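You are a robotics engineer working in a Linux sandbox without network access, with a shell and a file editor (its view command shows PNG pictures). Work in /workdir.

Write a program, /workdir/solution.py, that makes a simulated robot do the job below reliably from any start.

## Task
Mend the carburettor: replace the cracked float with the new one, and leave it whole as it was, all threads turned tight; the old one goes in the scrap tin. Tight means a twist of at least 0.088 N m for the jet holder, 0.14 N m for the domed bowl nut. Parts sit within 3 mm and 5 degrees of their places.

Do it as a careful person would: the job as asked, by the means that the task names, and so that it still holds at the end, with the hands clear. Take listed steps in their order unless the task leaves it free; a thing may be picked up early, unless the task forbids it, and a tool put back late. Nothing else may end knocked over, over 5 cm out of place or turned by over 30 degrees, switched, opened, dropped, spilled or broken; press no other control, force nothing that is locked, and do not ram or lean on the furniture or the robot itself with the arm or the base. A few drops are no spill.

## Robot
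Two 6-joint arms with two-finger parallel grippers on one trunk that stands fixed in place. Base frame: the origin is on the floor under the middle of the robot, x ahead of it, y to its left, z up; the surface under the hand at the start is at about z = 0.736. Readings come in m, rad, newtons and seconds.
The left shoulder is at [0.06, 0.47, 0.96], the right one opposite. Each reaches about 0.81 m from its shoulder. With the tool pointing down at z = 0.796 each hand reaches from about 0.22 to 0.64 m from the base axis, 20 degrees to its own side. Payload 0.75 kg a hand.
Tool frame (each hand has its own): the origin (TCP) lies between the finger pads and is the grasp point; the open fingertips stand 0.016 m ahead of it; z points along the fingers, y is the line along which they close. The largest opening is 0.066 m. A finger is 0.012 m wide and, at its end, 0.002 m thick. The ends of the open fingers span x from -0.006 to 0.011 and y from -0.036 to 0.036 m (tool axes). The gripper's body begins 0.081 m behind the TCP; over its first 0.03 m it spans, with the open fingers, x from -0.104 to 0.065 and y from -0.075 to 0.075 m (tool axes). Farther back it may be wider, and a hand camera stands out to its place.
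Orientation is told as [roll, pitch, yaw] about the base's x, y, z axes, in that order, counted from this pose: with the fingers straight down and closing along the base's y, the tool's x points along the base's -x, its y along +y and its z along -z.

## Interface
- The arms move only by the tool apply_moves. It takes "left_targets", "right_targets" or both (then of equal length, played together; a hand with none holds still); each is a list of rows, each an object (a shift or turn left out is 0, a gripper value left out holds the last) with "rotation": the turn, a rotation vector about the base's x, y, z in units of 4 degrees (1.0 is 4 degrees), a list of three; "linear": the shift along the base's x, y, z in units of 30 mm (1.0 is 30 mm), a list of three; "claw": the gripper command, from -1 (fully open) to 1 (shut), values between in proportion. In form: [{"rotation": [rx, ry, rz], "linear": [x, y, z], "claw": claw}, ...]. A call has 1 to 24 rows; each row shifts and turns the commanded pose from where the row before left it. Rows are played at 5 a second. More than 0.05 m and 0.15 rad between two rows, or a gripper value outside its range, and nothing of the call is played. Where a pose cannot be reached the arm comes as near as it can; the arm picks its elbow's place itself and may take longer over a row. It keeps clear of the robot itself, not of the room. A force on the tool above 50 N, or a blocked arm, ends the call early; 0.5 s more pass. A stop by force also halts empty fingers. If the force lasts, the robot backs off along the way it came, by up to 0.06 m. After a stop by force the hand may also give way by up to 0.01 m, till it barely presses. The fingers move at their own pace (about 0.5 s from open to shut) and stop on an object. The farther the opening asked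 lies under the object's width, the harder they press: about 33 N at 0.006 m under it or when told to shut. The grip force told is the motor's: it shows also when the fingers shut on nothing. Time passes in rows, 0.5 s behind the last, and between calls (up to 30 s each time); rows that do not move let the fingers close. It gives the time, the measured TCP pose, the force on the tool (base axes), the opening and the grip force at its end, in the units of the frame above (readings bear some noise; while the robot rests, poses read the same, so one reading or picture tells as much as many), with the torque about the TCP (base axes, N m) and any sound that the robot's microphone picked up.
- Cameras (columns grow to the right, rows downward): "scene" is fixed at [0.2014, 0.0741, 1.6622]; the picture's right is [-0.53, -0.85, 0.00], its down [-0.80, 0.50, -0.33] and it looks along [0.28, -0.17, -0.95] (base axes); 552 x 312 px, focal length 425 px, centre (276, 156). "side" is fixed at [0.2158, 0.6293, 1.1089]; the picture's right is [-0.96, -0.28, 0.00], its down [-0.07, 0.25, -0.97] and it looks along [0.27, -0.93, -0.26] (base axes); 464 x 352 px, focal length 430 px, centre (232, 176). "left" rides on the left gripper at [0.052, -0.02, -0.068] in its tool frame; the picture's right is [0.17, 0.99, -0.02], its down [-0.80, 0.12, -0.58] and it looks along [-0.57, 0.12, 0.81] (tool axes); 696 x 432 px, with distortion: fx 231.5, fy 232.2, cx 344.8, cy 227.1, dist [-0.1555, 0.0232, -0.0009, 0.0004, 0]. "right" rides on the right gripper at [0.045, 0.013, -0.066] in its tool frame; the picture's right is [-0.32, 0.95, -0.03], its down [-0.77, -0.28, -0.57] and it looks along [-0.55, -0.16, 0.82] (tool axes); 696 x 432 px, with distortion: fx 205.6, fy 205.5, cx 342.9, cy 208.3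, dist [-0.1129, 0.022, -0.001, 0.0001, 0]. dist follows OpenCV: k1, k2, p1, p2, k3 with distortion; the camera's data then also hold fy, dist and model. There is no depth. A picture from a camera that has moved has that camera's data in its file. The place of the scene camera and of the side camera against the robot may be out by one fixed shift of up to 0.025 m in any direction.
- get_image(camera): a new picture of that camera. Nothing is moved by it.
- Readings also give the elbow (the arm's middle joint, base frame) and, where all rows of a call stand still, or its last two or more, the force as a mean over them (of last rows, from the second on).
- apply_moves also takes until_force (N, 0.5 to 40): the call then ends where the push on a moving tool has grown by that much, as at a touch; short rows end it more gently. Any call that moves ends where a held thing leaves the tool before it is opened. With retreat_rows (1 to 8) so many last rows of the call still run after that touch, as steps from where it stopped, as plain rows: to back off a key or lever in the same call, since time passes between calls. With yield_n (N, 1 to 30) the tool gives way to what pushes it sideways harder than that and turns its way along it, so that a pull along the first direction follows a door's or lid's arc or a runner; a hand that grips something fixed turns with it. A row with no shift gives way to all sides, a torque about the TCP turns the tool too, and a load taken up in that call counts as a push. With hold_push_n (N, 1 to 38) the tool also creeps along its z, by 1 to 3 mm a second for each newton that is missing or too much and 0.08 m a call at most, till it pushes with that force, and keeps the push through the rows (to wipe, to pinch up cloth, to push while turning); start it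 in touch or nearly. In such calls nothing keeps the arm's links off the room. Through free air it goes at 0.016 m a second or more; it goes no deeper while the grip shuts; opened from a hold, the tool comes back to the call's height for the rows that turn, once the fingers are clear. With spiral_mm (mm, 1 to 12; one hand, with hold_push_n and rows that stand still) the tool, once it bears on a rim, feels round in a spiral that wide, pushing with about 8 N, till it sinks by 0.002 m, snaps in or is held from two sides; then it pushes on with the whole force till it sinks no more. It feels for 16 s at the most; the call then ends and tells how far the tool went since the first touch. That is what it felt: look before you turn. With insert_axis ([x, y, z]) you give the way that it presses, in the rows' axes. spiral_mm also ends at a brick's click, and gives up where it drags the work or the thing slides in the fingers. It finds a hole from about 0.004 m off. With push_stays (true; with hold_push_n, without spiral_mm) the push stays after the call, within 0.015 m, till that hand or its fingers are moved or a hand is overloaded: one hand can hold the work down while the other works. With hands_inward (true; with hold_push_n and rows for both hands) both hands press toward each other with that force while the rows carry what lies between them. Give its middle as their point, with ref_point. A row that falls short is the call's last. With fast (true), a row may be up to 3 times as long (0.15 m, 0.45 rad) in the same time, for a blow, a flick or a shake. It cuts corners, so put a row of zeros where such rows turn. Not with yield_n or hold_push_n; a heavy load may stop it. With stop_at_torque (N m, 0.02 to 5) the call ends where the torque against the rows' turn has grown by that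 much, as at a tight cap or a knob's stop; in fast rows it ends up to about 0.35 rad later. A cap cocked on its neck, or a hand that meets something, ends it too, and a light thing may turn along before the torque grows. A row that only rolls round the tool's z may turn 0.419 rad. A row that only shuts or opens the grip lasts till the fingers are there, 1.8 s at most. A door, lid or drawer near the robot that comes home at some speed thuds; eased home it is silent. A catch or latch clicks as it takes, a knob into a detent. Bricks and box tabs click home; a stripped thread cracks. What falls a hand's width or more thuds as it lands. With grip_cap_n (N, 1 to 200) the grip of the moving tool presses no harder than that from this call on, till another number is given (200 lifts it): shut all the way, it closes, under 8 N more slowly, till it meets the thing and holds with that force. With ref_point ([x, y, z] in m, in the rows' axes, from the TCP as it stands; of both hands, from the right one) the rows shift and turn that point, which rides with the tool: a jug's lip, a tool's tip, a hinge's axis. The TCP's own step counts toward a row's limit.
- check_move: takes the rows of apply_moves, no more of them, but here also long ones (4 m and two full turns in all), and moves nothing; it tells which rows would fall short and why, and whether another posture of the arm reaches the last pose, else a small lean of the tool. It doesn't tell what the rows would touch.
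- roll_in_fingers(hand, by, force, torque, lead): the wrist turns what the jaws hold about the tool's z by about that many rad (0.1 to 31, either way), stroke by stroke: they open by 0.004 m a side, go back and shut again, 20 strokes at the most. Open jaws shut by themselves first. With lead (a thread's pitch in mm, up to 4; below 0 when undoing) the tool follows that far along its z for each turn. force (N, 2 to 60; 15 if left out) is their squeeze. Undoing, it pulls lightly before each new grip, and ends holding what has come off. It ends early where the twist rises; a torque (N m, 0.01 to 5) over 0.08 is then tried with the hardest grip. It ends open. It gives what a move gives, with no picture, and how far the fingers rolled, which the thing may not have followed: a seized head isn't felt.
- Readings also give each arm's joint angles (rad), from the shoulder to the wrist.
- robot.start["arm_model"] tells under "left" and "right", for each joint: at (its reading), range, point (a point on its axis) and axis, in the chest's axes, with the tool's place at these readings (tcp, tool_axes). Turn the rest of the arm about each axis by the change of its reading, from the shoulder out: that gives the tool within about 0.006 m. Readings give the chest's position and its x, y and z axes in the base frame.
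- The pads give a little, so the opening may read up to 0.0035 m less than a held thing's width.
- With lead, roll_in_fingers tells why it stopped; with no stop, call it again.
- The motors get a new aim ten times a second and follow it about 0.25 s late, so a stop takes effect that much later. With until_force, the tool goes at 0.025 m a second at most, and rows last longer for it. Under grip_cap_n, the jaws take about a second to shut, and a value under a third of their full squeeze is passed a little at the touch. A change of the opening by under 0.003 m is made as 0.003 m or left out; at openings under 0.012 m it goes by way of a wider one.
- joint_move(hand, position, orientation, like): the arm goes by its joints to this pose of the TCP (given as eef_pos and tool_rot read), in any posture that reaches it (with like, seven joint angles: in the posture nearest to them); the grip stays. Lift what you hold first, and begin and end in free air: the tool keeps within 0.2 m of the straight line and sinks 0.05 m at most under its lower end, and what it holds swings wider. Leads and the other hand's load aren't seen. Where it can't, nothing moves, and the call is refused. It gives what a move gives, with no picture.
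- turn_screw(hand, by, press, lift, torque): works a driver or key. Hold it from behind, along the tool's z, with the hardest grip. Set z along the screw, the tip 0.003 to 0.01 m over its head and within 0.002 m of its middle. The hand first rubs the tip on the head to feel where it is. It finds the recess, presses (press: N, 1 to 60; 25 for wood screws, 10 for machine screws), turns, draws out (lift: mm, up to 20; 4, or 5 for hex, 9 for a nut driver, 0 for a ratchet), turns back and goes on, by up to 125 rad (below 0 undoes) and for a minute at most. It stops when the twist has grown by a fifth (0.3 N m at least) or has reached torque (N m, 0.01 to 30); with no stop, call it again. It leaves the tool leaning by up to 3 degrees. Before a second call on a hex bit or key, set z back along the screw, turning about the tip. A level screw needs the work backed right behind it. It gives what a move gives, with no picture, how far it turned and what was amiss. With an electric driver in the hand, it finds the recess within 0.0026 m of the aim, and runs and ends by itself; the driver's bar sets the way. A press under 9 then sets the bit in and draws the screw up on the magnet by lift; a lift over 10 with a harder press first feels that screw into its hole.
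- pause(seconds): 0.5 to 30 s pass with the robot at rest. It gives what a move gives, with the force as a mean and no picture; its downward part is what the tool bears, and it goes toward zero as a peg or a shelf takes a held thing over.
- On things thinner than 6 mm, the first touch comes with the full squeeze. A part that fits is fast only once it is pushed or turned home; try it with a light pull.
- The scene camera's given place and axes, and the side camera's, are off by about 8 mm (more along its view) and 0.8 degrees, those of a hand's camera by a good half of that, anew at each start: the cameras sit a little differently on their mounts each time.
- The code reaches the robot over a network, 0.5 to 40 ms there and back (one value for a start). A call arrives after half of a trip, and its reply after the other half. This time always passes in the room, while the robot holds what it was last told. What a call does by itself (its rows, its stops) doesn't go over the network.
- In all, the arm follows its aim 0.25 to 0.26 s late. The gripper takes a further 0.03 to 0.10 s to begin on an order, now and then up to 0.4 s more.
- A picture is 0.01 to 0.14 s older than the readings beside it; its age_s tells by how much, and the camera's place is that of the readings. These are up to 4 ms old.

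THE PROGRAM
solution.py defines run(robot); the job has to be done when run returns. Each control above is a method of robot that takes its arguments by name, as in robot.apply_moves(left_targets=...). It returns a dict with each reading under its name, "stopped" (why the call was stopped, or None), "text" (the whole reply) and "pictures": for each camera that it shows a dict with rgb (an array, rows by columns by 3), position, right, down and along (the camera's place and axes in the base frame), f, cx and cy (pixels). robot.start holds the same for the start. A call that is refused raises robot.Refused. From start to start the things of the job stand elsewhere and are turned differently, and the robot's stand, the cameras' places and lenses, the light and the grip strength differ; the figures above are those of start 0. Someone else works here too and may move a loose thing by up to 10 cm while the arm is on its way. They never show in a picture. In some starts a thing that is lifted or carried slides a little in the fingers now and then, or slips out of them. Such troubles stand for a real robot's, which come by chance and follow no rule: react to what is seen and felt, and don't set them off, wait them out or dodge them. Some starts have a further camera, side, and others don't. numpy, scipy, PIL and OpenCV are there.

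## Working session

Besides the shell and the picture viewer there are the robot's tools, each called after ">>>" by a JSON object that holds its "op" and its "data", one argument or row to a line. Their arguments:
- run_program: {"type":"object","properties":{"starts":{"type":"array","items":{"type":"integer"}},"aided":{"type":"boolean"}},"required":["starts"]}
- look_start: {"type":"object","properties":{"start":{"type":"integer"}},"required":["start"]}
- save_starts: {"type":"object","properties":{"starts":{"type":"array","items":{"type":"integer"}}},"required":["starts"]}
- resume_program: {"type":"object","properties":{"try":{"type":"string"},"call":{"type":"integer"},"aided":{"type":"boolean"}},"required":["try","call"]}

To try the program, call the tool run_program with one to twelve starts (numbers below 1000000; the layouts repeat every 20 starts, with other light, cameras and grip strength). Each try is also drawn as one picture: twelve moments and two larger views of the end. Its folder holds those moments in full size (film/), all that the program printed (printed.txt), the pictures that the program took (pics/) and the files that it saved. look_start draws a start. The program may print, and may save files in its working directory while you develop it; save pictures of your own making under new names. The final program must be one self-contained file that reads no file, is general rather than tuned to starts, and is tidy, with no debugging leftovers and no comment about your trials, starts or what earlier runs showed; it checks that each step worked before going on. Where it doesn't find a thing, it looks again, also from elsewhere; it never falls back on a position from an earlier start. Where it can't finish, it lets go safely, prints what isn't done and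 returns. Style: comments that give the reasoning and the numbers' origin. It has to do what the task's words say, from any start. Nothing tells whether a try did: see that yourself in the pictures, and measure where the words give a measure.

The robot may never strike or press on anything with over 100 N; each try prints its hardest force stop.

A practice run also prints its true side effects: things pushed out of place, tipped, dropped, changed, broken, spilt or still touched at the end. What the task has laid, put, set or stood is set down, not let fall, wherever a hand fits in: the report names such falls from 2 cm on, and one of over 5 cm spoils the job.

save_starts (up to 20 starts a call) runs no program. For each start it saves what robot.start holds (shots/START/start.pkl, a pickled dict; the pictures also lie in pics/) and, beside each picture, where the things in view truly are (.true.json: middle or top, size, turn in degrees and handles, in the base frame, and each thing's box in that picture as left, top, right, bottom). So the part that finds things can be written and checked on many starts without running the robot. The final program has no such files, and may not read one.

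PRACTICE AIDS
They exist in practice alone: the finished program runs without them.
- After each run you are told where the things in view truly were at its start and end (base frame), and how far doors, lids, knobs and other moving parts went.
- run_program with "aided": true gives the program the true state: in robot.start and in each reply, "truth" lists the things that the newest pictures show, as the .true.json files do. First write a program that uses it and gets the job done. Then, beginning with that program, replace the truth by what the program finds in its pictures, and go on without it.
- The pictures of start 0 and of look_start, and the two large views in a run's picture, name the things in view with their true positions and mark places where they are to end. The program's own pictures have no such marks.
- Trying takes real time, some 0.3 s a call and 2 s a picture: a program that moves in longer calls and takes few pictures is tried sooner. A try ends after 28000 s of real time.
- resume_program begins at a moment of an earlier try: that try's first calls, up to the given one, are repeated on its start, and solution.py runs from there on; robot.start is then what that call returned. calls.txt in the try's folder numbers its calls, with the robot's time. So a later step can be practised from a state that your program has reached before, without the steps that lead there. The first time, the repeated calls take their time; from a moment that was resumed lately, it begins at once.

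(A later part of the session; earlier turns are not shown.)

```bash
cd /workdir && wc -l src/* && cat src/10_core.py src/20_arm.py
```

```text
  145 src/10_core.py
  251 src/20_arm.py
  188 src/30_calib.py
  226 src/40_vision.py
   56 src/50_parts.py
  719 src/60_job.py
 1585 total
import contextlib
import itertools

import cv2
import numpy as np
from scipy import ndimage
from scipy.linalg import block_diag
from scipy.optimize import least_squares
from scipy.sparse import coo_matrix
from scipy.sparse.csgraph import connected_components
from scipy.spatial.transform import Rotation

UP = np.array([0.0, 0.0, 1.0])
LEVEL = np.array([1.0, 1.0, 0.0])           # keeps the level part of a vector
FINGERS_DOWN = np.diag([-1.0, 1.0, -1.0])   # tool axes at roll = pitch = yaw = 0
MOVING = [0, 1, 3, 4, 5, 6]                 # the third of the seven listed joints is fixed
TIP = 0.014                                 # fingertips ahead of the TCP, as the hand cameras show them
FULL_OPENING = 0.066                        # robot's data
TABLE_ABOUT = 0.736                         # robot's data; only a first guess, the cameras measure it


class Trouble(Exception):
    """A step that could not be done, even after its retries."""


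class Mishap(Trouble):
    """Something went wrong that a fresh look and another try may put right."""


def turn(vector):
    return cv2.Rodrigues(np.asarray(vector, float))[0]


def turn_between(start, end):
    return Rotation.from_matrix(end @ start.T).as_rotvec()


def norm(vector):
    return np.linalg.norm(vector, axis=-1)


def unit(vector):
    return vector / norm(vector)[..., None]


# ---------------------------------------------------------------- geometry

class Kinematics:
    """The chain described by robot.start["arm_model"], in the base frame."""

    def __init__(self, start, side):
        model = start["arm_model"][side]
        chest, chest_axes = np.array(start["chest position"]), np.array(start["chest axes"])
        # The left arm counts its three twisting joints the other way; turned round, both arms work alike.
        self.signs = np.array([-1, 1, 1, -1, 1, -1]) if side == "left" else np.ones(6)
        self.rest = self.signs * np.array(model["at"])[MOVING]
        self.limits = np.array(model["range"])[MOVING]
        self.points = chest + np.array(model["point"])[MOVING] @ chest_axes
        self.axes = self.signs[:, None] * unit(np.array(model["axis"])[MOVING] @ chest_axes)
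        self.tcp = chest + np.array(model["tcp"]) @ chest_axes
        self.tool = Rotation.from_matrix((np.array(model["tool_axes"]) @ chest_axes).T).as_matrix()
        self.shoulder, self.origin = self.points[1], np.zeros(3)

    def move(self, shift):
        """Shift the whole chain; origin keeps where the frame of the readings then lies."""
        self.points, self.tcp, self.origin = self.points + shift, self.tcp + shift, self.origin + shift

    def chain(self, q):
        """TCP position, tool axes and Jacobian at the joint angles q."""
        R, t, axes, points = np.eye(3), np.zeros(3), [], []
        for axis, point, angle in zip(self.axes, self.points, q - self.rest):
            axes.append(R @ axis)
            points.append(R @ point + t)
            step = turn(axis * angle)
            t, R = t + R @ (point - step @ point), R @ step
        p, axes = R @ self.tcp + t, np.array(axes)
        return p, R @ self.tool, np.vstack([np.cross(axes, p - np.array(points)).T, axes.T])

    def pose(self, q):
        return self.chain(q)[:2]

    def allows(self, q):
        """Whether these angles are in range and clear of the straight wrist, where the arm would flip."""
        return bool(np.all((q > self.limits[:, 0]) & (q < self.limits[:, 1])) and q[4] > 0.15)

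    def solve(self, p, R, seed):
        """Joint angles nearest to seed for a pose, or None where it is out of reach."""
        q = np.array(seed, float)
        for _ in range(40):
            at, axes, J = self.chain(q)
            error = np.r_[p - at, turn_between(axes, R)]
            if np.abs(error).max() < 1e-6:
                return q
            step = np.linalg.solve(J.T @ J + 1e-6 * np.eye(6), J.T @ error)
            q += step * min(1.0, 0.4 / np.abs(step).max())
            q[2] = max(q[2], 0.01)          # the elbow never bends backwards
        return None

    def posture(self, p, R):
        """Joint angles for a pose with the elbow up and the wrist unflipped, or None."""
        heading = np.arctan2(*(p - self.shoulder)[1::-1])
        across = R[:, 1] @ turn(UP * heading)
        return self.solve(p, R, [heading, 0.4, 1.4, 0.0, 1.3, np.arctan2(across[0], across[1])])


class View:
    """A picture with its camera's place (C) and axes (columns of R: right, down, along)."""

    def __init__(self, picture):
        self.rgb = picture["rgb"]
        self.K = np.array([[picture["f"], 0, picture["cx"]],
                           [0, picture.get("fy", picture["f"]), picture["cy"]], [0, 0, 1.0]])
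        self.dist = np.array(picture.get("dist", np.zeros(5)), float)
        self.C = np.array(picture["position"], float)
        axes = np.array([picture["right"], picture["down"], picture["along"]])
        self.R = Rotation.from_matrix(axes.T).as_matrix()

    def project(self, points):
        """Pixels of points; those behind or far beside the lens land outside the picture."""
        local = (np.asarray(points) - self.C) @ self.R
        depth = np.maximum(local[..., 2], 1e-4)
        x, y = local[..., 0] / depth, local[..., 1] / depth
        k1, k2, p1, p2, k3 = self.dist
        # Past the angle where it stops growing, the lens polynomial would fold points back into the picture.
        trial = np.linspace(0, 9, 91)
        widest = trial[1 + trial * (3 * k1 + trial * (5 * k2 + trial * 7 * k3)) < 0.1].min(initial=9.0)
        r2 = np.minimum(x * x + y * y, widest)
        gain = 1 + r2 * (k1 + r2 * (k2 + r2 * k3))
        u = x * gain + 2 * p1 * x * y + p2 * (r2 + 2 * x * x)
        v = y * gain + p1 * (r2 + 2 * y * y) + 2 * p2 * x * y
        pixels = np.stack([u, v], -1) * np.diag(self.K)[:2] + self.K[:2, 2]
        return np.where((r2 < widest)[..., None], pixels, -1000.0)

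    def undistort(self, pixels):
        pixels = np.array(pixels, float).reshape(-1, 1, 2)
        return cv2.undistortPointsIter(pixels, self.K, self.dist, None, None, (3, 60, 1e-9))[:, 0]

    def rays(self, pixels):
        flat = self.undistort(pixels)
        return unit(np.c_[flat, np.ones(len(flat))] @ self.R.T)

    def on_level(self, pixels, z):
        rays = self.rays(pixels)
        return self.C + rays * (z - self.C[2]) / rays[:, 2:]

# ---------------------------------------------------------------- one arm

class Arm:
    """One arm, moved in joint space so that each joint's friction can be allowed for.

    q and R are the true joint angles and tool axes: the readings plus the calibrated offsets.
    p is the point that is steered: between the fingertips, or the underside of what they hold.
    """

    # How far each joint trails its aim (rad): half the hysteresis seen when it is swept to and fro.
    PLAY = np.array([0.003, 0.014, 0.006, 0.003, 0.002, 0.002])
    # The aims' lead (rad) in the middle of the play, which gravity sets: the centimetre that the tool hangs low.
    SAG = np.array([0, -0.02, -0.006, 0, 0, 0])
    # Joint travel (rad) that counts as one unit of cost in a fine correction; the sticky shoulder is spared.
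    EASE = np.array([0.02, 0.004, 0.02, 0.008, 0.012, 0.03])
    # Shift of the aims (rad) for one more newton straight down, from the arm's stiffness of about 1.5 N/mm.
    PRESS = np.array([0, 0.001, 0.0014, 0, 0, 0])

    def __init__(self, robot, side):
        self.robot, self.side = robot, side
        self.kin = Kinematics(robot.start, side)
        self.offsets, self.table = np.zeros(6), None
        self.point = np.zeros(3)
        self.take(robot.start)
        self.aim = self.motors              # what the motors are told, as joint angles
        self.slack = np.zeros(6)            # -1..1: on which side of its play each joint stands
        self.trail = []                     # each free move of the joints, and how far their aims then led
        self.sag = self.SAG.copy()
        camera = View(robot.start["pictures"][side])
        self.mount = self.R.T @ (camera.C - self.p), self.R.T @ camera.R
        self.top_ray = self.R.T @ camera.rays([(camera.K[0, 2], 0)])[0]
        self.carry(None)

    def take(self, reply):
        """Keep the readings of a reply."""
        read = {key[len(self.side) + 1:]: value for key, value in reply.items()
                if key.startswith(self.side + "_")}
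        coarse = self.kin.signs * np.array(read["joint angles"])[MOVING]
        # The pose is told to 0.1 mm, finer than the joint angles are.
        axes = Rotation.from_euler("xyz", read["tool_rot"]).as_matrix() @ FINGERS_DOWN
        fine = self.kin.solve(self.kin.origin + read["eef_pos"], axes, coarse)
        self.motors = coarse if fine is None else fine
        self.q = self.motors + self.offsets
        self.tcp, self.R = self.kin.pose(self.q)
        self.p = self.tcp + self.R @ self.point
        self.width, self.squeeze = read["gripper_width"], read["grip_force"]
        self.force, self.moment = np.array(read["contact_force"]), np.array(read["moment"])
        self.reply = reply
        DEV.took(self)  #dev
        return reply

    def shift_frame(self, shift):
        self.kin.move(shift)
        self.take(self.reply)

    def carry(self, part):
        """From now on steer this part, which the fingers have centred between them (None: the fingertips)."""
        self.load, self.held_width = part, self.width
        self.point = UP * TIP if part is None else self.R.T @ (part.place - self.tcp) * [1, 0, 1]
        self.p = self.tcp + self.R @ self.point

    def look(self, with_load=False):
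        """A picture with the calibrated camera's pose; the fingers are masked, and unless asked for, their load."""
        view = View(self.robot.get_image(camera=self.side)["pictures"][self.side])
        view.motors = self.motors
        view.C, view.R = self.tcp + self.R @ self.mount[0], self.R @ self.mount[1]
        solids = [self.tcp + corners @ self.R.T for corners in finger_solids(self.width)]
        if self.load and not with_load:
            solids.append(self.p + circles([(self.load.radius + 0.002, h) for h in (0, self.load.height)]))
        view.hidden = cover(view, solids)
        DEV.view(view, self)  #dev
        return view

    def stand_back(self, R, drop, margin):
        """The shift of the hand that brings into view what lies drop below it, and margin all round."""
        lens, ray, back = R @ (self.mount[0] - self.point), R @ self.top_ray, unit(R[:, 0] * LEVEL)
        nearest = lens - ray * (lens[2] + drop) / ray[2]
        return back * max(margin - nearest @ back, 0)

    def attitude(self, place, spin=0.0, lean=0.0):
        """Tool axes over a place. At spin 0 the fingers close across the arm and lean points them outward;
        they always close along a level line, so a part keeps level under any spin."""
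        heading = np.arctan2(*(place - self.kin.shoulder)[1::-1])
        return turn(UP * (heading + spin)) @ turn([0, -lean, 0]) @ FINGERS_DOWN

    def upright(self):
        return turn(np.cross(self.R[:, 2], -UP)) @ self.R

    def posture(self, p, R):
        return self.kin.posture(p - R @ self.point, R)

    def within_reach(self, p, R, bend):
        """The point, drawn in toward the shoulder till the elbow keeps that bend (rad)."""
        for _ in range(150):
            q = self.posture(p, R)
            if q is not None and q[2] > bend:
                break
            p = p - 0.002 * unit((p - self.kin.shoulder) * LEVEL)
        return p

    def play(self, steps, opening=None, rest=1, **options):
        """Play rows for each step of the joints' aims, then rest rows, and check that the load is still held."""
        if not all(self.kin.allows(self.aim + sum(steps[:n + 1])) for n in range(len(steps))):
            raise Trouble("the %s arm would leave its joints' range" % self.side)
        rows, start, (p, R) = [], self.motors, self.kin.pose(self.aim)
        for step in steps:
            self.aim = self.aim + step
            self.slack = np.clip(self.slack + step / self.PLAY, -1, 1)
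            p_next, R_next = self.kin.pose(self.aim)
            shift, rotation = p_next - p, turn_between(R, R_next)
            parts = int(max(norm(shift) / 0.048, norm(rotation) / (0.3 if "fast" in options else 0.145))) + 1
            rows += [{"linear": (shift / parts / 0.03).tolist(),
                      "rotation": (np.degrees(rotation) / parts / 4).tolist()} for _ in range(parts)]
            p, R = p_next, R_next
        rows += [{"linear": [0, 0, 0]} for _ in range(rest)]
        if opening is not None:
            rows[0]["claw"] = float(np.clip(1 - 2 * opening / FULL_OPENING, -1, 1))
        for first in range(0, len(rows), 24):
            targets = {self.side + "_targets": rows[first:first + 24]}
            if self.take(self.robot.apply_moves(**targets, **options))["stopped"]:
                break
        stopped = self.reply["stopped"] or np.abs(self.aim - self.motors).max() > 0.3
        if stopped:                         # the sum of the rows no longer tells the aim
            DEV.note("STOP", stopped)  #dev
            self.aim, self.slack = self.motors + self.sag, np.zeros(6)
            self.refresh()
        elif abs(self.force[2]) < 4.5:
            self.trail.append((self.motors - start, self.aim - self.motors))
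        if self.load and self.width < self.held_width - 0.003:      # more than a hexagon's corners make
            part, part.place = self.load, self.p.copy()
            self.carry(None)
            raise Mishap("the %s slipped out of the fingers" % part.name)
        if stopped:
            raise Mishap("the %s arm was stopped on its way" % self.side)

    def jump(self, aim):
        """Go by the joints. The order is absolute, so it also ends any drift in the sum of the rows."""
        p, R = self.kin.pose(aim)
        angles = Rotation.from_matrix(R @ FINGERS_DOWN).as_euler("xyz")
        like = np.insert(self.kin.signs * aim, 2, 0)
        self.take(self.robot.joint_move(hand=self.side, position=(p - self.kin.origin).tolist(),
                                        orientation=angles.tolist(), like=like.tolist()))
        self.aim, self.slack = aim, np.clip(self.slack + (aim - self.aim) / self.PLAY, -1, 1)

    def refresh(self):
        """Make sure of the aim, and learn from the moves so far where each joint's mid-play lies."""
        with contextlib.suppress(self.robot.Refused):
            self.jump(self.aim)
        for joint, (moves, leads) in enumerate(np.transpose(self.trail)):
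            sides = leads[moves > 0.001], leads[moves < -0.001]
            if min(map(len, sides)) >= 3:
                self.sag[joint] = np.mean([np.median(side) for side in sides])

    def glide(self, p, R, pace=0.02, **options):
        """Go in a straight line, pace metres a row; the wrist rolls the way that stays in its range."""
        goal = self.posture(p, R)
        if goal is None:
            raise Trouble("the %s arm cannot reach %s" % (self.side, np.round(p, 3)))
        roll = goal[5] - self.q[5]
        shift, swing = p - self.p, turn_between(self.R, R @ turn(-roll * UP))
        count = int(max(norm(shift) / pace, (norm(swing) + abs(roll)) / 0.135)) + 1
        steps, q, slack = [], self.q, self.slack
        for part in np.arange(1, count + 1) / count:
            axes = turn(part * swing) @ self.R @ turn(part * roll * UP)
            last, q = q, self.kin.solve(self.p + part * shift - axes @ self.point, axes, q)
            if q is None:
                raise Trouble("the %s arm has no straight way to %s" % (self.side, np.round(p, 3)))
            # A joint that reverses gets its play taken up as it sets off.
            before, slack = slack, np.clip(slack + (q - last) / (0.6 * self.PLAY), -1, 1)
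            steps.append(q - last + self.PLAY * (slack - before))
        self.play(steps, **options)

    def roll(self, angle, **options):
        """Turn the last joint alone; seen from above, a positive angle is clockwise and tightens."""
        pieces = int(abs(angle) / 2) + 1
        self.play(pieces * [np.r_[np.zeros(5), angle / pieces]], **options)

    def nudge(self, shift, R):
        """One small correction that puts position before orientation (0.2 mm weighs as 0.25 degrees)."""
        J = self.kin.chain(self.q)[2]
        lead = J[:3] @ ((self.aim - self.motors - self.sag) * [1, 0, 1, 1, 1, 1]) * LEVEL
        if norm(lead) > 0.008:              # something holds the tool: about 3 N sideways is enough
            shift = shift - unit(lead) * max(shift @ unit(lead), 0)
        weight = np.repeat([1 / 0.0002, 1 / 0.0044], 3)
        J[:3] += np.cross(J[3:].T, self.p - self.tcp).T
        J, wish = J * weight[:, None], np.r_[shift, 0.4 * turn_between(self.R, R)] * weight
        self.play([np.linalg.solve(J.T @ J + np.diag(self.EASE ** -2), J.T @ wish)])

    def settle(self, p, R, within=0.0006, height=0.0015):
        """Correct by halves (whole corrections overshoot) until that near, sideways and in height."""
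        for _ in range(25):
            error = p - self.p
            if (norm(error[:2]) < within and abs(error[2]) < max(height, within)
                    and norm(turn_between(self.R, R)) < max(0.012, 8 * within)):
                return True
            self.nudge(0.5 * error, R)
        return False

    def steady(self, **options):
        """Rest with the shoulder's and elbow's aims near mid-play, where the motors' jitter cannot shift them."""
        self.play([(self.motors + self.sag - self.aim) * [0, 0.7, 0.5, 0, 0, 0]], rest=2, **options)

    def creep(self, p, R, step=0.002, limit=3.5):
        """Go up or down to p in small corrected steps. False if more than limit newtons resist."""
        way, dragging, resisted = np.sign(p[2] - self.p[2]), [2.0], 0
        # First wind the shoulder's aim through its play, or the elbow would swing the hand sideways.
        start, wind = self.q[1], self.PLAY[1] * (1 + way * self.slack[1])
        for _ in range(6 if wind > 0.002 else 0):
            self.play([np.eye(6)[1] * -way * wind])
            wind = 0.004
            if abs(self.q[1] - start) > 0.0008 or -way * self.force[2] > 5:
                break
        for _ in range(int(2 * abs(p[2] - self.p[2]) / step) + 40):
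            error, before = p - self.p, self.p[2]
            if way * error[2] < 0.0005:
                return True
            stride = min(step * np.clip(1.6 - norm(error[:2]) / 0.0012, 0.4, 1), max(0.7 * abs(error[2]), 0.0008))
            self.nudge(0.5 * error * LEVEL + way * stride * UP, R)
            push = -way * self.force[2]
            if way * (self.p[2] - before) > 0.0008:
                dragging.append(min(push, 5.0))                 # what friction alone makes the force read
            excess = push - np.median(dragging)
            resisted = resisted + 1 if excess > limit else 0
            if resisted >= 2 or excess > 2.5 * limit:
                break
        return False

    def bear(self, force):
        """Take all strain off what the tool rests on or grips, then press straight down with about that force."""
        self.play([self.motors + self.sag + self.PRESS * force - self.aim])
        self.slack, start = np.zeros(6), self.p[2]
        for _ in range(6):
            missing = force - self.force[2]
            if abs(missing) < 2 or abs(self.p[2] - start) > 0.0008:
                break
            self.play([self.PRESS * np.clip(missing, -6, 6)])

    def twist(self):
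        """The torque against a tightening turn, as the mean of three readings."""
        readings = []
        for _ in range(3):
            self.play([])
            readings.append(self.moment[2])
        return np.mean(readings)

    def grip(self, force):
        self.play([], opening=0, rest=4, grip_cap_n=force)

    def release(self, opening):
        self.carry(None)
        self.play([], opening=opening, rest=2)
```

```bash
cd /workdir && cat src/60_job.py | head -520
```

```text
# ---------------------------------------------------------------- the job

# Fingertip poses for the survey of the right arm (mirrored for the left), all over 4 cm above the tallest part:
# x, y, z, yaw, and the tilts away from the shoulder and across. Varied tilts and yaws bring out the offsets.
SURVEY = [(.36, -.50, .95, -.4, .1, -.1), (.36, -.42, .95, .3, 0, 0), (.42, -.34, .97, .5, .25, 0),
          (.28, -.30, .94, 0, 0, .2), (.36, -.25, .94, -.9, 0, 0), (.42, -.20, .95, .2, 0, -.2),
          (.34, -.18, .94, 1.4, 0, 0), (.34, -.16, .95, 2.4, 0, 0), (.30, -.14, .99, .8, -.2, 0),
          (.40, -.08, .96, 0, .3, 0), (.28, -.04, .95, -.6, 0, 0), (.33, 0, .96, .5, .3, .15),
          (.30, .06, .97, -.1, .45, -.15)]
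SIXTH = np.pi / 3           # a hexagon's period
PITCH = 0.001               # of both threads
ROLL_END = 2.93             # the last joint's range is 3.05 rad either way
SIDE_LIMIT = 0.5            # a wall may stand by the bench: the hands go out little farther than the shoulders
HARD_GRIP = 33              # N, all that the gripper has
PAD_MIDDLE = 0.002          # the pads lie this far along the tool's x; at their edge, a round part is squeezed out


class Job:
    def __init__(self, robot):
        self.arms = [Arm(robot, "right"), Arm(robot, "left")]
        self.working, self.last_round = None, None

    # ------------------------------------------------------------ getting to know the scene

    def stand_by(self, arm):
        place = arm.kin.shoulder * LEVEL + [0.24, 0, 0.99]
        arm.jump(arm.posture(place, arm.attitude(place)) - arm.offsets)

    def scan(self, arm, shift):
        mirror, views = 1 if arm.side == "right" else -1, []
        back = norm(arm.stand_back(FINGERS_DOWN, 0.2, 0.07))
        # A narrow lens leaves gaps, so it takes a second row of pictures on its way home, from farther back.
        for (x, y, z, yaw, lean, sway), back in [(pose, 0) for pose in SURVEY] + [
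                (pose, back) for pose in SURVEY[::-1] if back > 0.04]:
            place = (np.array([x, y, z]) + shift) * [1, mirror, 1]
            outward = unit((place - arm.kin.shoulder) * LEVEL)
            R = turn(lean * np.cross(outward, UP) + sway * mirror * outward) @ turn(UP * yaw * mirror) @ FINGERS_DOWN
            arm.glide(place - back * outward, R, pace=0.03, rest=4)
            views.append(arm.look())
        self.stand_by(arm)
        return views

    def survey(self):
        """Calibrate both arms and find all things; if anything is missed, look again from other places."""
        DEV.mark("survey")  #dev
        for shift in ((0, 0, 0), (0.02, 0, 0.02), (-0.03, 0.02, 0.01)):
            self.withdraw()
            try:
                views = {arm: self.scan(arm, shift) for arm in self.arms}
                self.find_body(views)
                self.find_things(views)
                return self.feel_heights(self.main)
            except Trouble as trouble:
                missed = trouble
                DEV.note("RESURVEY", trouble)  #dev
        raise missed

    def find_body(self, views):
        washers = {}
        for arm in self.arms:
            calibrate(arm, views[arm])
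            score, washers[arm] = find_carburettor(views[arm], arm.table)
            DEV.note(arm.side, "carb", float(score), washers[arm] * 1e3, arm.table, arm.offsets * 1e3)  #dev
            if score < 0.3:
                raise Trouble("the carburettor was not found")
        self.main = main = min(self.arms, key=lambda arm: norm((washers[arm] - arm.kin.shoulder) * LEVEL))
        self.table = main.table
        for arm in self.arms:       # each arm's own picture of the room is off by some mm: use the main arm's
            shift = np.r_[(washers[main] - washers[arm])[:2], main.table - arm.table]
            arm.shift_frame(shift)
            for view in views[arm]:
                view.C = view.C + shift
        middle, close = washers[main], None
        for _ in range(3):
            self.mm, self.foot = (middle[2] - self.table) / WASHER_MIDDLE, np.r_[middle[:2], self.table]
            close = close or self.walk_round(main)
            middle, share = fit(close, scaled(WASHER_EDGE, self.mm), middle, [0.005, 0.005, 0.01, 0.0005], reach=0.005)
        DEV.note("main", main.side, "foot", self.foot * 1e3, "scale", self.mm * 1e3, "share", share)  #dev
        if share < 0.5 or not 0.00085 < self.mm < 0.00115:
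            raise Trouble("the carburettor's washer was not recognised")

    def size_parts(self):
        self.parts = {name: Part(name, self.mm, **sizes) for name, sizes in PARTS.items()}
        for part in self.parts.values():
            part.place = self.seat(part)
        return self.parts["new float"]

    def find_things(self, views):
        score, self.tin, _ = max((find_tin(seen, self.foot, 0.35, TIN_SIZE * self.mm) for seen in views.values()),
                                 key=lambda found: found[0])
        DEV.note("tin", float(score), self.tin * 1e3)  #dev
        if score < 0.4:
            raise Trouble("the scrap tin was not found")
        new, middle = self.size_parts(), np.array([0.38, self.foot[1], self.table + BOARD_SIZE[2] * self.mm])
        places, scores, seen = max(((*search(seen[::2], new.rims, middle, 0.4, 0.003), seen) for seen in views.values()),
                                   key=lambda found: found[1].max())
        new.place, new.on = places[scores.argmax()], "table"
        DEV.note("float", scores.max(), scores[norm(places - new.place) > 0.02].max(), new.place * 1e3)  #dev
        if scores.max() < 0.65:
            raise Trouble("the new float was not found")
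        self.board = Plan(seen, middle[2]).board(new.place, BOARD_SIZE * self.mm)
        spots, rooms = zip(*(Plan(seen, self.table).room() for seen in views.values()))
        self.lay_out(spots[0], np.max(rooms, axis=0))

    def lay_out(self, spots, room):
        """Map where a part might stand, by each spot's distance from the nearest edge or pin, and the leaflet's height."""
        centre, yaw, size = self.board
        beyond = outside(spots, *self.board)
        # A pin stands up to 4 cm in from each corner of the board.
        from_pins = norm((np.abs((spots - centre) @ turn(UP * yaw)) - size / 2) * LEVEL) - 0.04
        self.room = np.where(beyond < 0, np.minimum(-beyond, from_pins), np.minimum(beyond, room))
        self.spots = spots + (beyond < 0)[..., None] * UP * size[2]
        # What is not wood behind the other things is the leaflet; it rises 14 mm for each 10 from its front edge.
        paper = (room == 0) & (spots[..., 0] > self.foot[0] + 0.12) & (beyond > 0.02) & (norm(spots - self.tin) > 0.1)
        self.leaflet = np.minimum(0.014 * np.maximum.accumulate(paper).cumsum(0), 0.22)

    def touch(self, arm, place):
        """The height at which the shut fingertips meet something near a place."""
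        R = arm.attitude(place)
        self.travel(arm, arm.within_reach(place + 0.02 * UP, R, 0.25), R)
        arm.grip(15)
        if arm.creep(place - 0.014 * UP, R, step=0.0015) or arm.p[2] > place[2] + 0.007:
            raise Trouble("the fingers do not feel things at the height where the camera saw them")
        felt = arm.p.copy()
        DEV.st(arm, place, "touch")  #dev
        arm.bear(0)
        arm.creep(felt + 0.012 * UP, R, step=0.004, limit=8)
        return felt[2]

    def feel_heights(self, arm):
        """Touch the nut and the table. The pictures leave heights unsure by some millimetres, and the
        slanted hand camera turns each of those into half a millimetre sideways."""
        seen, new_place = self.table + WASHER_MIDDLE * self.mm, self.parts["new float"].place
        top = self.touch(arm, self.foot + UP * NUT_TOP * self.mm)
        spot = self.parking_spot(arm, self.parts["jet holder"], 0.0)
        shift = (self.touch(arm, spot) - spot[2]) * UP
        self.foot, self.tin, self.spots = self.foot + shift, self.tin + shift, self.spots + shift
        self.table = self.foot[2]
        self.mm = (top - self.table) / NUT_TOP
        new = self.size_parts()
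        new.place, new.on = new_place + shift, "table"
        # What the camera still gets wrong at the washer is its own place along the fingers.
        arm.mount = arm.mount[0] + UP * (seen - self.table - WASHER_MIDDLE * self.mm), arm.mount[1]
        DEV.note("scale", self.mm * 1e3, "camera z", (seen - self.table - WASHER_MIDDLE * self.mm) * 1e3)  #dev
        for other in self.arms:
            other.shift_frame(shift * (other is not arm))

    # ------------------------------------------------------------ looking closely

    def seat(self, part):
        return self.foot + UP * part.seat

    def walk_round(self, arm, lean=0.0):
        """Three pictures of the carburettor from different sides, so that one-sided errors cancel."""
        above, views = self.foot + UP * (NUT_TOP * self.mm + 0.02), []
        if self.last_round and self.last_round[-1].motors is arm.motors and not lean:
            views, self.last_round = self.last_round, None          # the hand has not moved since
            return views
        for spin in (0.5, -0.5, 0.0) if lean else (2.1, -2.1, 0.0):
            R = arm.attitude(self.foot, spin, lean)
            self.travel(arm, arm.within_reach(above + arm.stand_back(R, 0.09, 0.035), R, 0.25), R, FULL_OPENING)
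            views.append(arm.look())
        return views

    def landmark(self):
        """The rims by which the body is known in its present state."""
        nut = self.parts["domed nut"]
        if self.parts["bowl"].on != "stud":
            return scaled(GASKET, self.mm)
        if nut.on == "stud":
            return [(rings + [0, nut.place[2] - self.table], *rest) for rings, *rest in nut.rims]
        return scaled([(STUD_RINGS, "not red" if self.parts["washer"].on == "stud" else "brass", FAR)], self.mm)

    def body_in(self, views, radius):
        """The body's foot in these views, or None if it is not within radius of where it stood."""
        places, scores = max((search(views, self.landmark(), self.foot + UP * z, radius) for z in (0, 0.003, -0.003)),
                             key=lambda found: found[1].max())
        foot, share = fit(views, self.landmark(), places[scores.argmax()], [0.003, 0.003, 0.003, 0.0002], 0.002)
        DEV.note("body", (foot - self.foot) * 1e3, scores.max(), share)  #dev
        return foot if scores.max() > 0.55 else None

    def locate_body(self, arm, lean=0.0):
        """The body stands loose and may have shifted. Only the main arm's view counts; the other's is laid onto it."""
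        for _ in range(3):
            views = self.walk_round(arm, lean)
            foot = next((at for radius in (0.02, 0.12) for at in [self.body_in(views, radius)] if at is not None), None)
            if foot is not None:
                moved = foot - self.foot
                if arm is self.main or norm(moved) > 0.025:
                    self.foot = self.foot + moved * LEVEL
                else:
                    arm.shift_frame(-moved)
                if norm(moved) < 0.008:
                    return
        raise Trouble("the carburettor is no longer where it stood")

    def inspect(self, arm, part):
        """Score and place of a part on the stud: as low as it can go by itself, or (less likely) perched higher up."""
        self.last_round = views = self.walk_round(arm)
        low = self.seat(part) + UP * np.clip(part.place[2] - self.seat(part)[2], 0, part.turns * PITCH)
        doubt = 0.3 if part.home else 0.15
        score, rise = max((search(views, part.rims[:1], low + UP * rise, 0.02)[1].max() - doubt * (rise > 0), rise)
                          for rise in [0, *np.arange(0.006, self.table + STUD_TOP * self.mm + 0.003 - low[2], 0.003)])
        DEV.note("inspect", rise, score)  #dev
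        part.home = part.home and score > part.proof and not rise
        return score, low + UP * rise

    def body(self):
        """Upright cylinders (foot, radius, height) round the carburettor's base, flanges and bowl."""
        return [(self.foot, 0.072, 0.025), (self.foot, 0.06, 0.09), (self.foot, 0.03, 0.155)]

    def things(self, but):
        loose = [(p.place, p.radius, p.height) for p in self.parts.values() if p.on == "table" and p is not but]
        return self.body() + [(self.tin, 0.066, 0.025)] + loose

    def vantages(self, arm, place, R):
        """Pictures from high over a place, then from six spots round it."""
        for offset in [np.zeros(3), *circles([(0.11, 0)], 6)]:
            spot = place + offset + arm.stand_back(R, 0.18, 0.07)
            spot[:2] = np.clip(spot[:2], (0.25, -SIDE_LIMIT), (0.52, SIDE_LIMIT))       # between trunk and leaflet
            self.travel(arm, self.overhead(arm, spot, R), R, None if arm.load else FULL_OPENING)
            yield arm.look(), offset

    def sight(self, view, part, centre, radius, levels):
        """Score and place of a part that lies at one of these heights."""
        found = []
        view.hidden = view.hidden | cover(view, [at + circles([(r, 0), (r, h)]) for at, r, h in self.body()])
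        for level in levels:
            places, scores = search([view], part.rims, np.r_[centre[:2], level], radius)
            on_board = outside(places, *self.board) < part.radius / 2
            scores -= 0.1 * (on_board != (level > self.table + 0.004)) * (len(levels) > 1)
            for other in self.parts.values():
                if other is not part and other.on == "table":
                    scores[norm((places - other.place) * LEVEL) < other.radius + 0.005] = 0
            found.append((scores.max(), places[scores.argmax()]))
        score, place = max(found, key=lambda option: option[0])
        place = fit([view], part.rims, place, [0.003, 0.003, 1e-5, 0.0004])[0] if score > 0.5 else place
        DEV.note("seen", (place - part.place) * 1e3, *[float(f[0]) for f in found])  #dev
        return score, place

    def look_for(self, arm, part, lean):
        """Find a loose part 10 cm round its last place (farther from the later vantages); gives the view or None."""
        levels = self.table, self.table + BOARD_SIZE[2] * self.mm
        for view, offset in self.vantages(arm, part.place, arm.attitude(part.place, 0.0, lean)):
            for radius in (0.015, 0.13):
                score, place = self.sight(view, part, part.place + offset * (radius > 0.1), radius, levels)
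                if score > (0.7 if radius > 0.1 else 0.62):
                    part.place, part.on = place, "table"
                    return view
        return None

    def look_in_hand(self, arm, part):
        """A part may have slid along the pads as they shut or on the way: steer by where it is now."""
        view = arm.look(with_load=True)
        places, scores = search([view], part.held, arm.p, 0.006, 0.0006)
        scores[np.abs((places - arm.p) @ arm.R[:, 1]) > 0.0015] = 0
        if scores.max() > 0.5:
            part.place = fit([view], part.held, places[scores.argmax()], [0.002, 0.002, 1e-5, 0.0002], 0.0012)[0]
            DEV.note("in hand", (part.place - arm.p) @ arm.R * 1e3, scores.max(), arm.point * 1e3)  #dev
            arm.carry(part)

    def lies_in_tin(self, view, part):
        view.hidden = view.hidden | cover(view, [part.place + circles([(part.radius, 0), (part.radius, part.height)])])
        score, tin, yaw = find_tin([view], np.r_[part.place[:2], self.table], 0.13, TIN_SIZE * self.mm)
        DEV.note("in tin", float(score), (tin - part.place) * 1e3)  #dev
        return score > 0.25 and outside(part.place, tin, yaw, TIN_SIZE * self.mm) < -part.radius / 2

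    def track_down(self, arm, part, lean):
        """See where a part has got to. A doubtful match on the stud counts only if the table shows none."""
        at_stud = norm((part.place - self.foot) * LEVEL) < 0.03
        score, place = self.inspect(self.main, part) if at_stud else (0, None)
        view = None if part.home or score > 0.72 else self.look_for(arm, part, lean)
        if view and part.name == "cracked float" and self.lies_in_tin(view, part):
            part.on = "tin"
        elif not view and score > 0.55:
            part.place, part.on = place, "stud"
        elif not view:
            raise Trouble("the %s cannot be found" % part.name)

    def locate_tin(self, arm, part, lean):
        for _ in range(3):
            for view, _ in self.vantages(arm, self.tin, self.stance(arm, part, self.tin, lean)[1]):
                score, tin, _ = find_tin([view], self.tin, 0.13, TIN_SIZE * self.mm)
                DEV.note("tin", float(score), (tin - self.tin) * 1e3)  #dev
                if score > 0.35:
                    break
            else:
                raise Trouble("the scrap tin cannot be found")
            moved, self.tin = norm(tin - self.tin), tin
            if moved < 0.012:
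                return

    # ------------------------------------------------------------ moving about

    def withdraw(self):
        """Lift the working hand clear and put both arms to their own sides."""
        if self.working:
            self.working.glide(self.overhead(self.working, self.working.p, self.working.R), self.working.R)
        for arm in [self.working] if self.working else self.arms:
            self.stand_by(arm)
        self.working = None

    def travel(self, arm, place, R, opening=None):
        """Go to a pose by way of a level that is above everything, and come to rest there."""
        if self.working not in (None, arm):
            self.withdraw()
        self.working = arm
        if norm((place - arm.p) * LEVEL) > 0.012:
            for waypoint, axes in ((arm.p, arm.R), (place, R)):
                waypoint = self.overhead(arm, waypoint, axes)
                arm.glide(waypoint, axes)
                arm.settle(waypoint, axes, 0.006)
            arm.refresh()
        elif place[2] < arm.p[2] - 0.05:                    # turn the hand while it is still high
            arm.glide(self.overhead(arm, place, R), R)
        arm.glide(place, R, pace=0.012)
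        arm.settle(place, R, 0.002, 0.004)
        arm.steady(opening=opening)

    def overhead(self, arm, place, R):
        return arm.within_reach(np.r_[place[:2], self.table + NUT_TOP * self.mm + 0.03], R, 0.4)

    def clearance(self, part, place, R):
        """Least gap between the open hand, round a part at a place, and what stands about."""
        hand = [corner for corners in finger_solids(part.opening) for corner in corners]
        hand += itertools.product(np.linspace(-0.104, 0.065, 9), np.linspace(-0.075, 0.075, 8), (-0.081, -0.12, -0.16))
        hand = place + UP * part.hold + (np.array(hand) - UP * TIP) @ R.T
        paper = ndimage.map_coordinates(self.leaflet, (hand - self.spots[0, 0]).T[:2] / 0.01, order=0, mode="nearest")
        gaps = [np.maximum(norm((hand - at) * LEVEL) - radius, hand[:, 2] - at[2] - height)
                for at, radius, height in self.things(part) if norm((place - at) * LEVEL) > 0.02]
        return np.min(gaps + [np.where(paper > 0, (hand[:, 2] - self.table - paper) / 2, 1.0)])

    def stance(self, arm, part, place, lean):
        """The cost and the tool axes of the best way for this arm to hold a part at a place with this lean.
        Scrap may go into the tin a little tilted: at 0.24 rad the float's edge dips by 5 mm."""
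        best = (np.inf, arm.attitude(place, 0.0, lean))
        tilts = (0, 0.12, -0.12, 0.24, -0.24) if norm((place - self.tin) * LEVEL) < 0.001 else (0,)
        for tilt, spin in itertools.product(tilts, (0, 0.3, -0.3, 0.6, -0.6, 1, -1, 1.5, -1.5, 2, -2, 2.6, -2.6)):
            if lean + tilt < 0 or (lean + tilt and abs(spin) > 0.6):
                continue
            R = arm.attitude(place, spin, lean + tilt)
            postures = [arm.kin.posture(np.r_[place[:2], z] - R[:, 2] * TIP, R)
                        for z in (place[2], self.table + STUD_TOP * self.mm + 0.012 + part.hold)]
            if all(q is not None and arm.kin.allows(q) and q[2] > 0.25 and q[4] > 0.28 for q in postures):
                gap, (low, high) = self.clearance(part, place, R), postures
                cost = (lean + tilt + 1.5 * abs(tilt) + 0.1 * abs(spin) + 2 * max(0.75 - high[2], 0)
                        + 2 * max(0.45 - low[4], 0) + 30 * max(0.015 - gap, 0) + 300 * max(-gap, 0))
                if cost < best[0]:
                    best = cost, R
        return best

    def route(self, part, places):
        """The arm and lean that best serve all these places. Small parts are left to the main arm, held upright."""
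        leans = np.radians(np.arange(0, 41, 5)) if not part.small else [0.0]
        arms = self.arms if "float" in part.name else [self.main]
        cost, arm, lean = min(((sum(self.stance(arm, part, place, lean)[0] for place in places), arm, lean)
                               for arm in arms for lean in leans), key=lambda way: way[0] + 0.1 * (way[1] is not self.main))
        DEV.note("route", arm.side, lean, cost)  #dev
        if cost == np.inf:
            raise Trouble("the %s is out of reach" % part.name)
        return arm, lean

    def parking_spot(self, arm, part, lean):
        """A free spot at easy reach (0.42 m from the shoulder), near the carburettor but clear of trunk and leaflet.
        The fixed table is liked better than the loose board."""
        need = max(part.radius, part.opening / 2) + 0.022
        free = (self.room > need) & (np.abs(self.spots[..., 1]) < SIDE_LIMIT)
        for at, radius, height in self.things(part):
            free &= norm((self.spots - at) * LEVEL) > need + radius + min(max(height, part.height), 0.04)
        spots = self.spots[free]
        cost = (np.abs(norm((spots - arm.kin.shoulder) * LEVEL) - 0.42) + 0.3 * norm(spots - self.foot)
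                + 3 * np.maximum(0.19 - norm(spots - self.foot), 0) + 0.06 * (spots[:, 2] > self.table + 0.004)
                + np.maximum(0.06 - self.room[free], 0)
                + 2 * np.maximum(spots[:, 0] - self.foot[0] - 0.1, 0) + 2 * np.maximum(0.3 - spots[:, 0], 0))
        for spot in spots[np.argsort(cost)][:300]:
            if self.stance(arm, part, spot, lean)[0] < lean + 0.3:
                return spot
        raise Trouble("there is no free place for the %s" % part.name)

    # ------------------------------------------------------------ taking and setting down

    def grip_point(self, part, R, height):
        """Where the fingertips go to hold a part at that height; nuts stay near the axis that they turn on."""
        back = PAD_MIDDLE / 3 if part.turns else PAD_MIDDLE
        # A leaning fingertip's lowest corner hangs lower, by its 8 mm half width times the lean.
        return part.place - back * unit(R[:, 0] * LEVEL) + UP * (height + 0.008 * norm(R[:2, 2]))

    def touch_down(self, arm, part, R, view):
        """Lower the open fingers till they rest beside the part. That tells how high it lies, and with it
        where it is along the view's line of sight."""
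        sighted = part.place
        for _ in range(5):
            goal = self.grip_point(part, R, part.rest)
            arm.creep(goal - 0.014 * UP, R, step=0.0015)
            arm.bear(1 if part.hold else 3)
            higher = part.place[2] + arm.p[2] - goal[2] - sighted[2]
            if abs(higher) > (0.012 if view else 0.006):
                break
            if view:
                ray = sighted + UP * part.height / 2 - view.C
                part.place = fit([view], part.rims, sighted + ray * higher / ray[2], [0.003, 0.003, 1e-5, 0.0004])[0]
                goal = self.grip_point(part, R, part.rest)
            miss = (arm.p - goal) * LEVEL @ R
            DEV.note("touched", higher * 1e3, (part.place - sighted) @ R * 1e3, "miss", miss * 1e3)  #dev
            if abs(miss[0]) < (0.0012 if part.turns else 0.002) and abs(miss[1]) < 0.002 or not part.small:
                return
            arm.creep(np.r_[goal[:2], arm.p[2] + 0.003], R, limit=8)
            arm.settle(np.r_[goal[:2], arm.p[2]], R)
        raise Mishap("the fingers did not get round the %s" % part.name)

    def grasp(self, arm, part, R, view=None):
        """Close on a part from just above it; view is the close picture of a loose one."""
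        by_touch = view or not part.hold
        arm.release(part.width + 0.009 if by_touch and part.small and not part.turns else part.opening)
        if by_touch:
            self.touch_down(arm, part, R, view)
        if not (by_touch and part.small):
            goal = self.grip_point(part, R, part.hold)
            if arm.creep(goal, R, limit=8 if by_touch else 3.5):
                arm.settle(np.r_[goal[:2], max(goal[2], arm.p[2] - 0.001)], R)
                arm.steady()
            else:
                arm.bear(0)
            DEV.st(arm, goal, "pre-grip")  #dev
            if arm.p[2] > goal[2] + 0.003 or norm((arm.p - goal) * LEVEL) > 0.0025:
                raise Mishap("the fingers did not get round the %s" % part.name)
        arm.grip(part.squeeze)
        DEV.st(arm, part.place, "gripped")  #dev
        if not -0.004 < arm.width - part.width < 0.003:     # the pads give up to 3.5 mm
            raise Mishap("the fingers missed the %s" % part.name)
        arm.carry(part)
        DEV.snap(arm)  #dev

    def rise(self, arm, part):
        """Open, and go straight up till the fingers are clear of the part and the stud."""
        top = max(arm.p[2], part.place[2] + part.height)
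        if norm((arm.p - self.foot) * LEVEL) < 0.03:
            top = max(top, self.table + STUD_TOP * self.mm)
        line, R = arm.tcp + arm.R[:, 2] * TIP, arm.R
        arm.release(part.opening)
        DEV.st(arm, line, "released")  #dev
        arm.creep(arm.within_reach(np.r_[line[:2], top + 0.008], R, 0.25), R, step=0.004, limit=8)

    def let_go(self, arm, part, on):
        """Take the pressure off first, or the opening fingers would drag the part."""
        arm.bear(1)
        part.place, part.on = arm.p.copy(), on
        self.rise(arm, part)

    def set_down(self, arm, part, lean, on):
        DEV.mark("set " + part.name)  #dev
        if on == "tin":
            self.locate_tin(arm, part, lean)
        place = self.tin + UP * TIN_FLOOR * self.mm if on == "tin" else self.parking_spot(arm, part, lean)
        R = self.stance(arm, part, place, lean)[1]
        self.travel(arm, place + UP * (0.035 if on == "tin" else 0.022), R)
        DEV.snap(arm)  #dev
        if arm.creep(place - 0.014 * UP, R):
            raise Trouble("nothing took the %s's weight" % part.name)
        DEV.st(arm, place, "down")  #dev
        self.let_go(arm, part, on)
        DEV.snap(arm)  #dev

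    def pick_up(self, arm, part, lean):
        DEV.mark("pick " + part.name)  #dev
        was = part.place
        if not self.look_for(arm, part, lean) or norm(part.place - was) > 0.02:
            raise Mishap("the %s has been moved" % part.name)
        R = self.stance(arm, part, part.place, lean)[1]
        self.travel(arm, part.place + UP * (part.height + 0.015), R, FULL_OPENING)
        view = arm.look()
        score, place = self.sight(view, part, part.place, 0.015, [part.place[2]])
        if score < 0.55:
            raise Mishap("the %s has been moved" % part.name)
        part.place = place
        self.grasp(arm, part, R, view)
        arm.creep(arm.p + 0.008 * UP, R, step=0.004, limit=8)

    # ------------------------------------------------------------ on and off the stud

    def draw_off(self, arm, R):
        above = self.foot + UP * (STUD_TOP * self.mm + 0.01)
        free = arm.creep(above, R, step=0.003, limit=4.5)
        DEV.st(arm, above, "drawn", free)  #dev
        DEV.snap(arm)  #dev
        return free

    def take_off(self, arm, part, lean):
        DEV.mark("take " + part.name)  #dev
        R, part.home = arm.attitude(self.foot, 0.0, lean), False
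        part.place = np.r_[self.foot[:2], part.place[2]]
        if part.turns:
            return self.unscrew(arm, part)
        self.grasp(arm, part, R)
        for angle in (0.6, -1.2, 1.2, -1.2, 0.6):
            if self.draw_off(arm, R):
                return
            arm.bear(-2)            # a part that binds on the stud comes loose when twisted under a light pull
            if not lean:
                arm.roll(angle)
                R = arm.upright()
        self.thread_on(arm, part, R)
        self.let_go(arm, part, "stud")
        raise Mishap("the %s sticks on the stud" % part.name)

    def thread_on(self, arm, part, R):
        """Lower the held part over the stud till it rests on its seat, or a nut on its thread.

        Sliding it about would drag the loose body or tip the part in the fingers. So where it lands too high
        it is lifted again, and tried at the likeliest spot that the landings so far have not ruled out."""
        goal = self.seat(part) + UP * part.turns * PITCH
        spots = level_grid(goal[:2] - 0.004, goal[:2] + 0.004, 0.0004, goal[2]).reshape(-1, 3)
        chance = np.exp(-norm((spots - goal) @ R * [1, 1.5, 1]) / 0.0012)     # the fingers centre it along their y
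        for _ in range(8):
            spot, above_tip = spots[chance.argmax()], self.table + STUD_TOP * self.mm + 0.004
            if arm.p[2] > above_tip + 0.002:
                arm.creep(np.r_[spot[:2], above_tip], R)
            arm.settle(np.r_[spot[:2], arm.p[2]], R, 0.0004)
            arm.creep(spot - 0.005 * UP, R, step=0.0015 if part.hold else 0.001)
```

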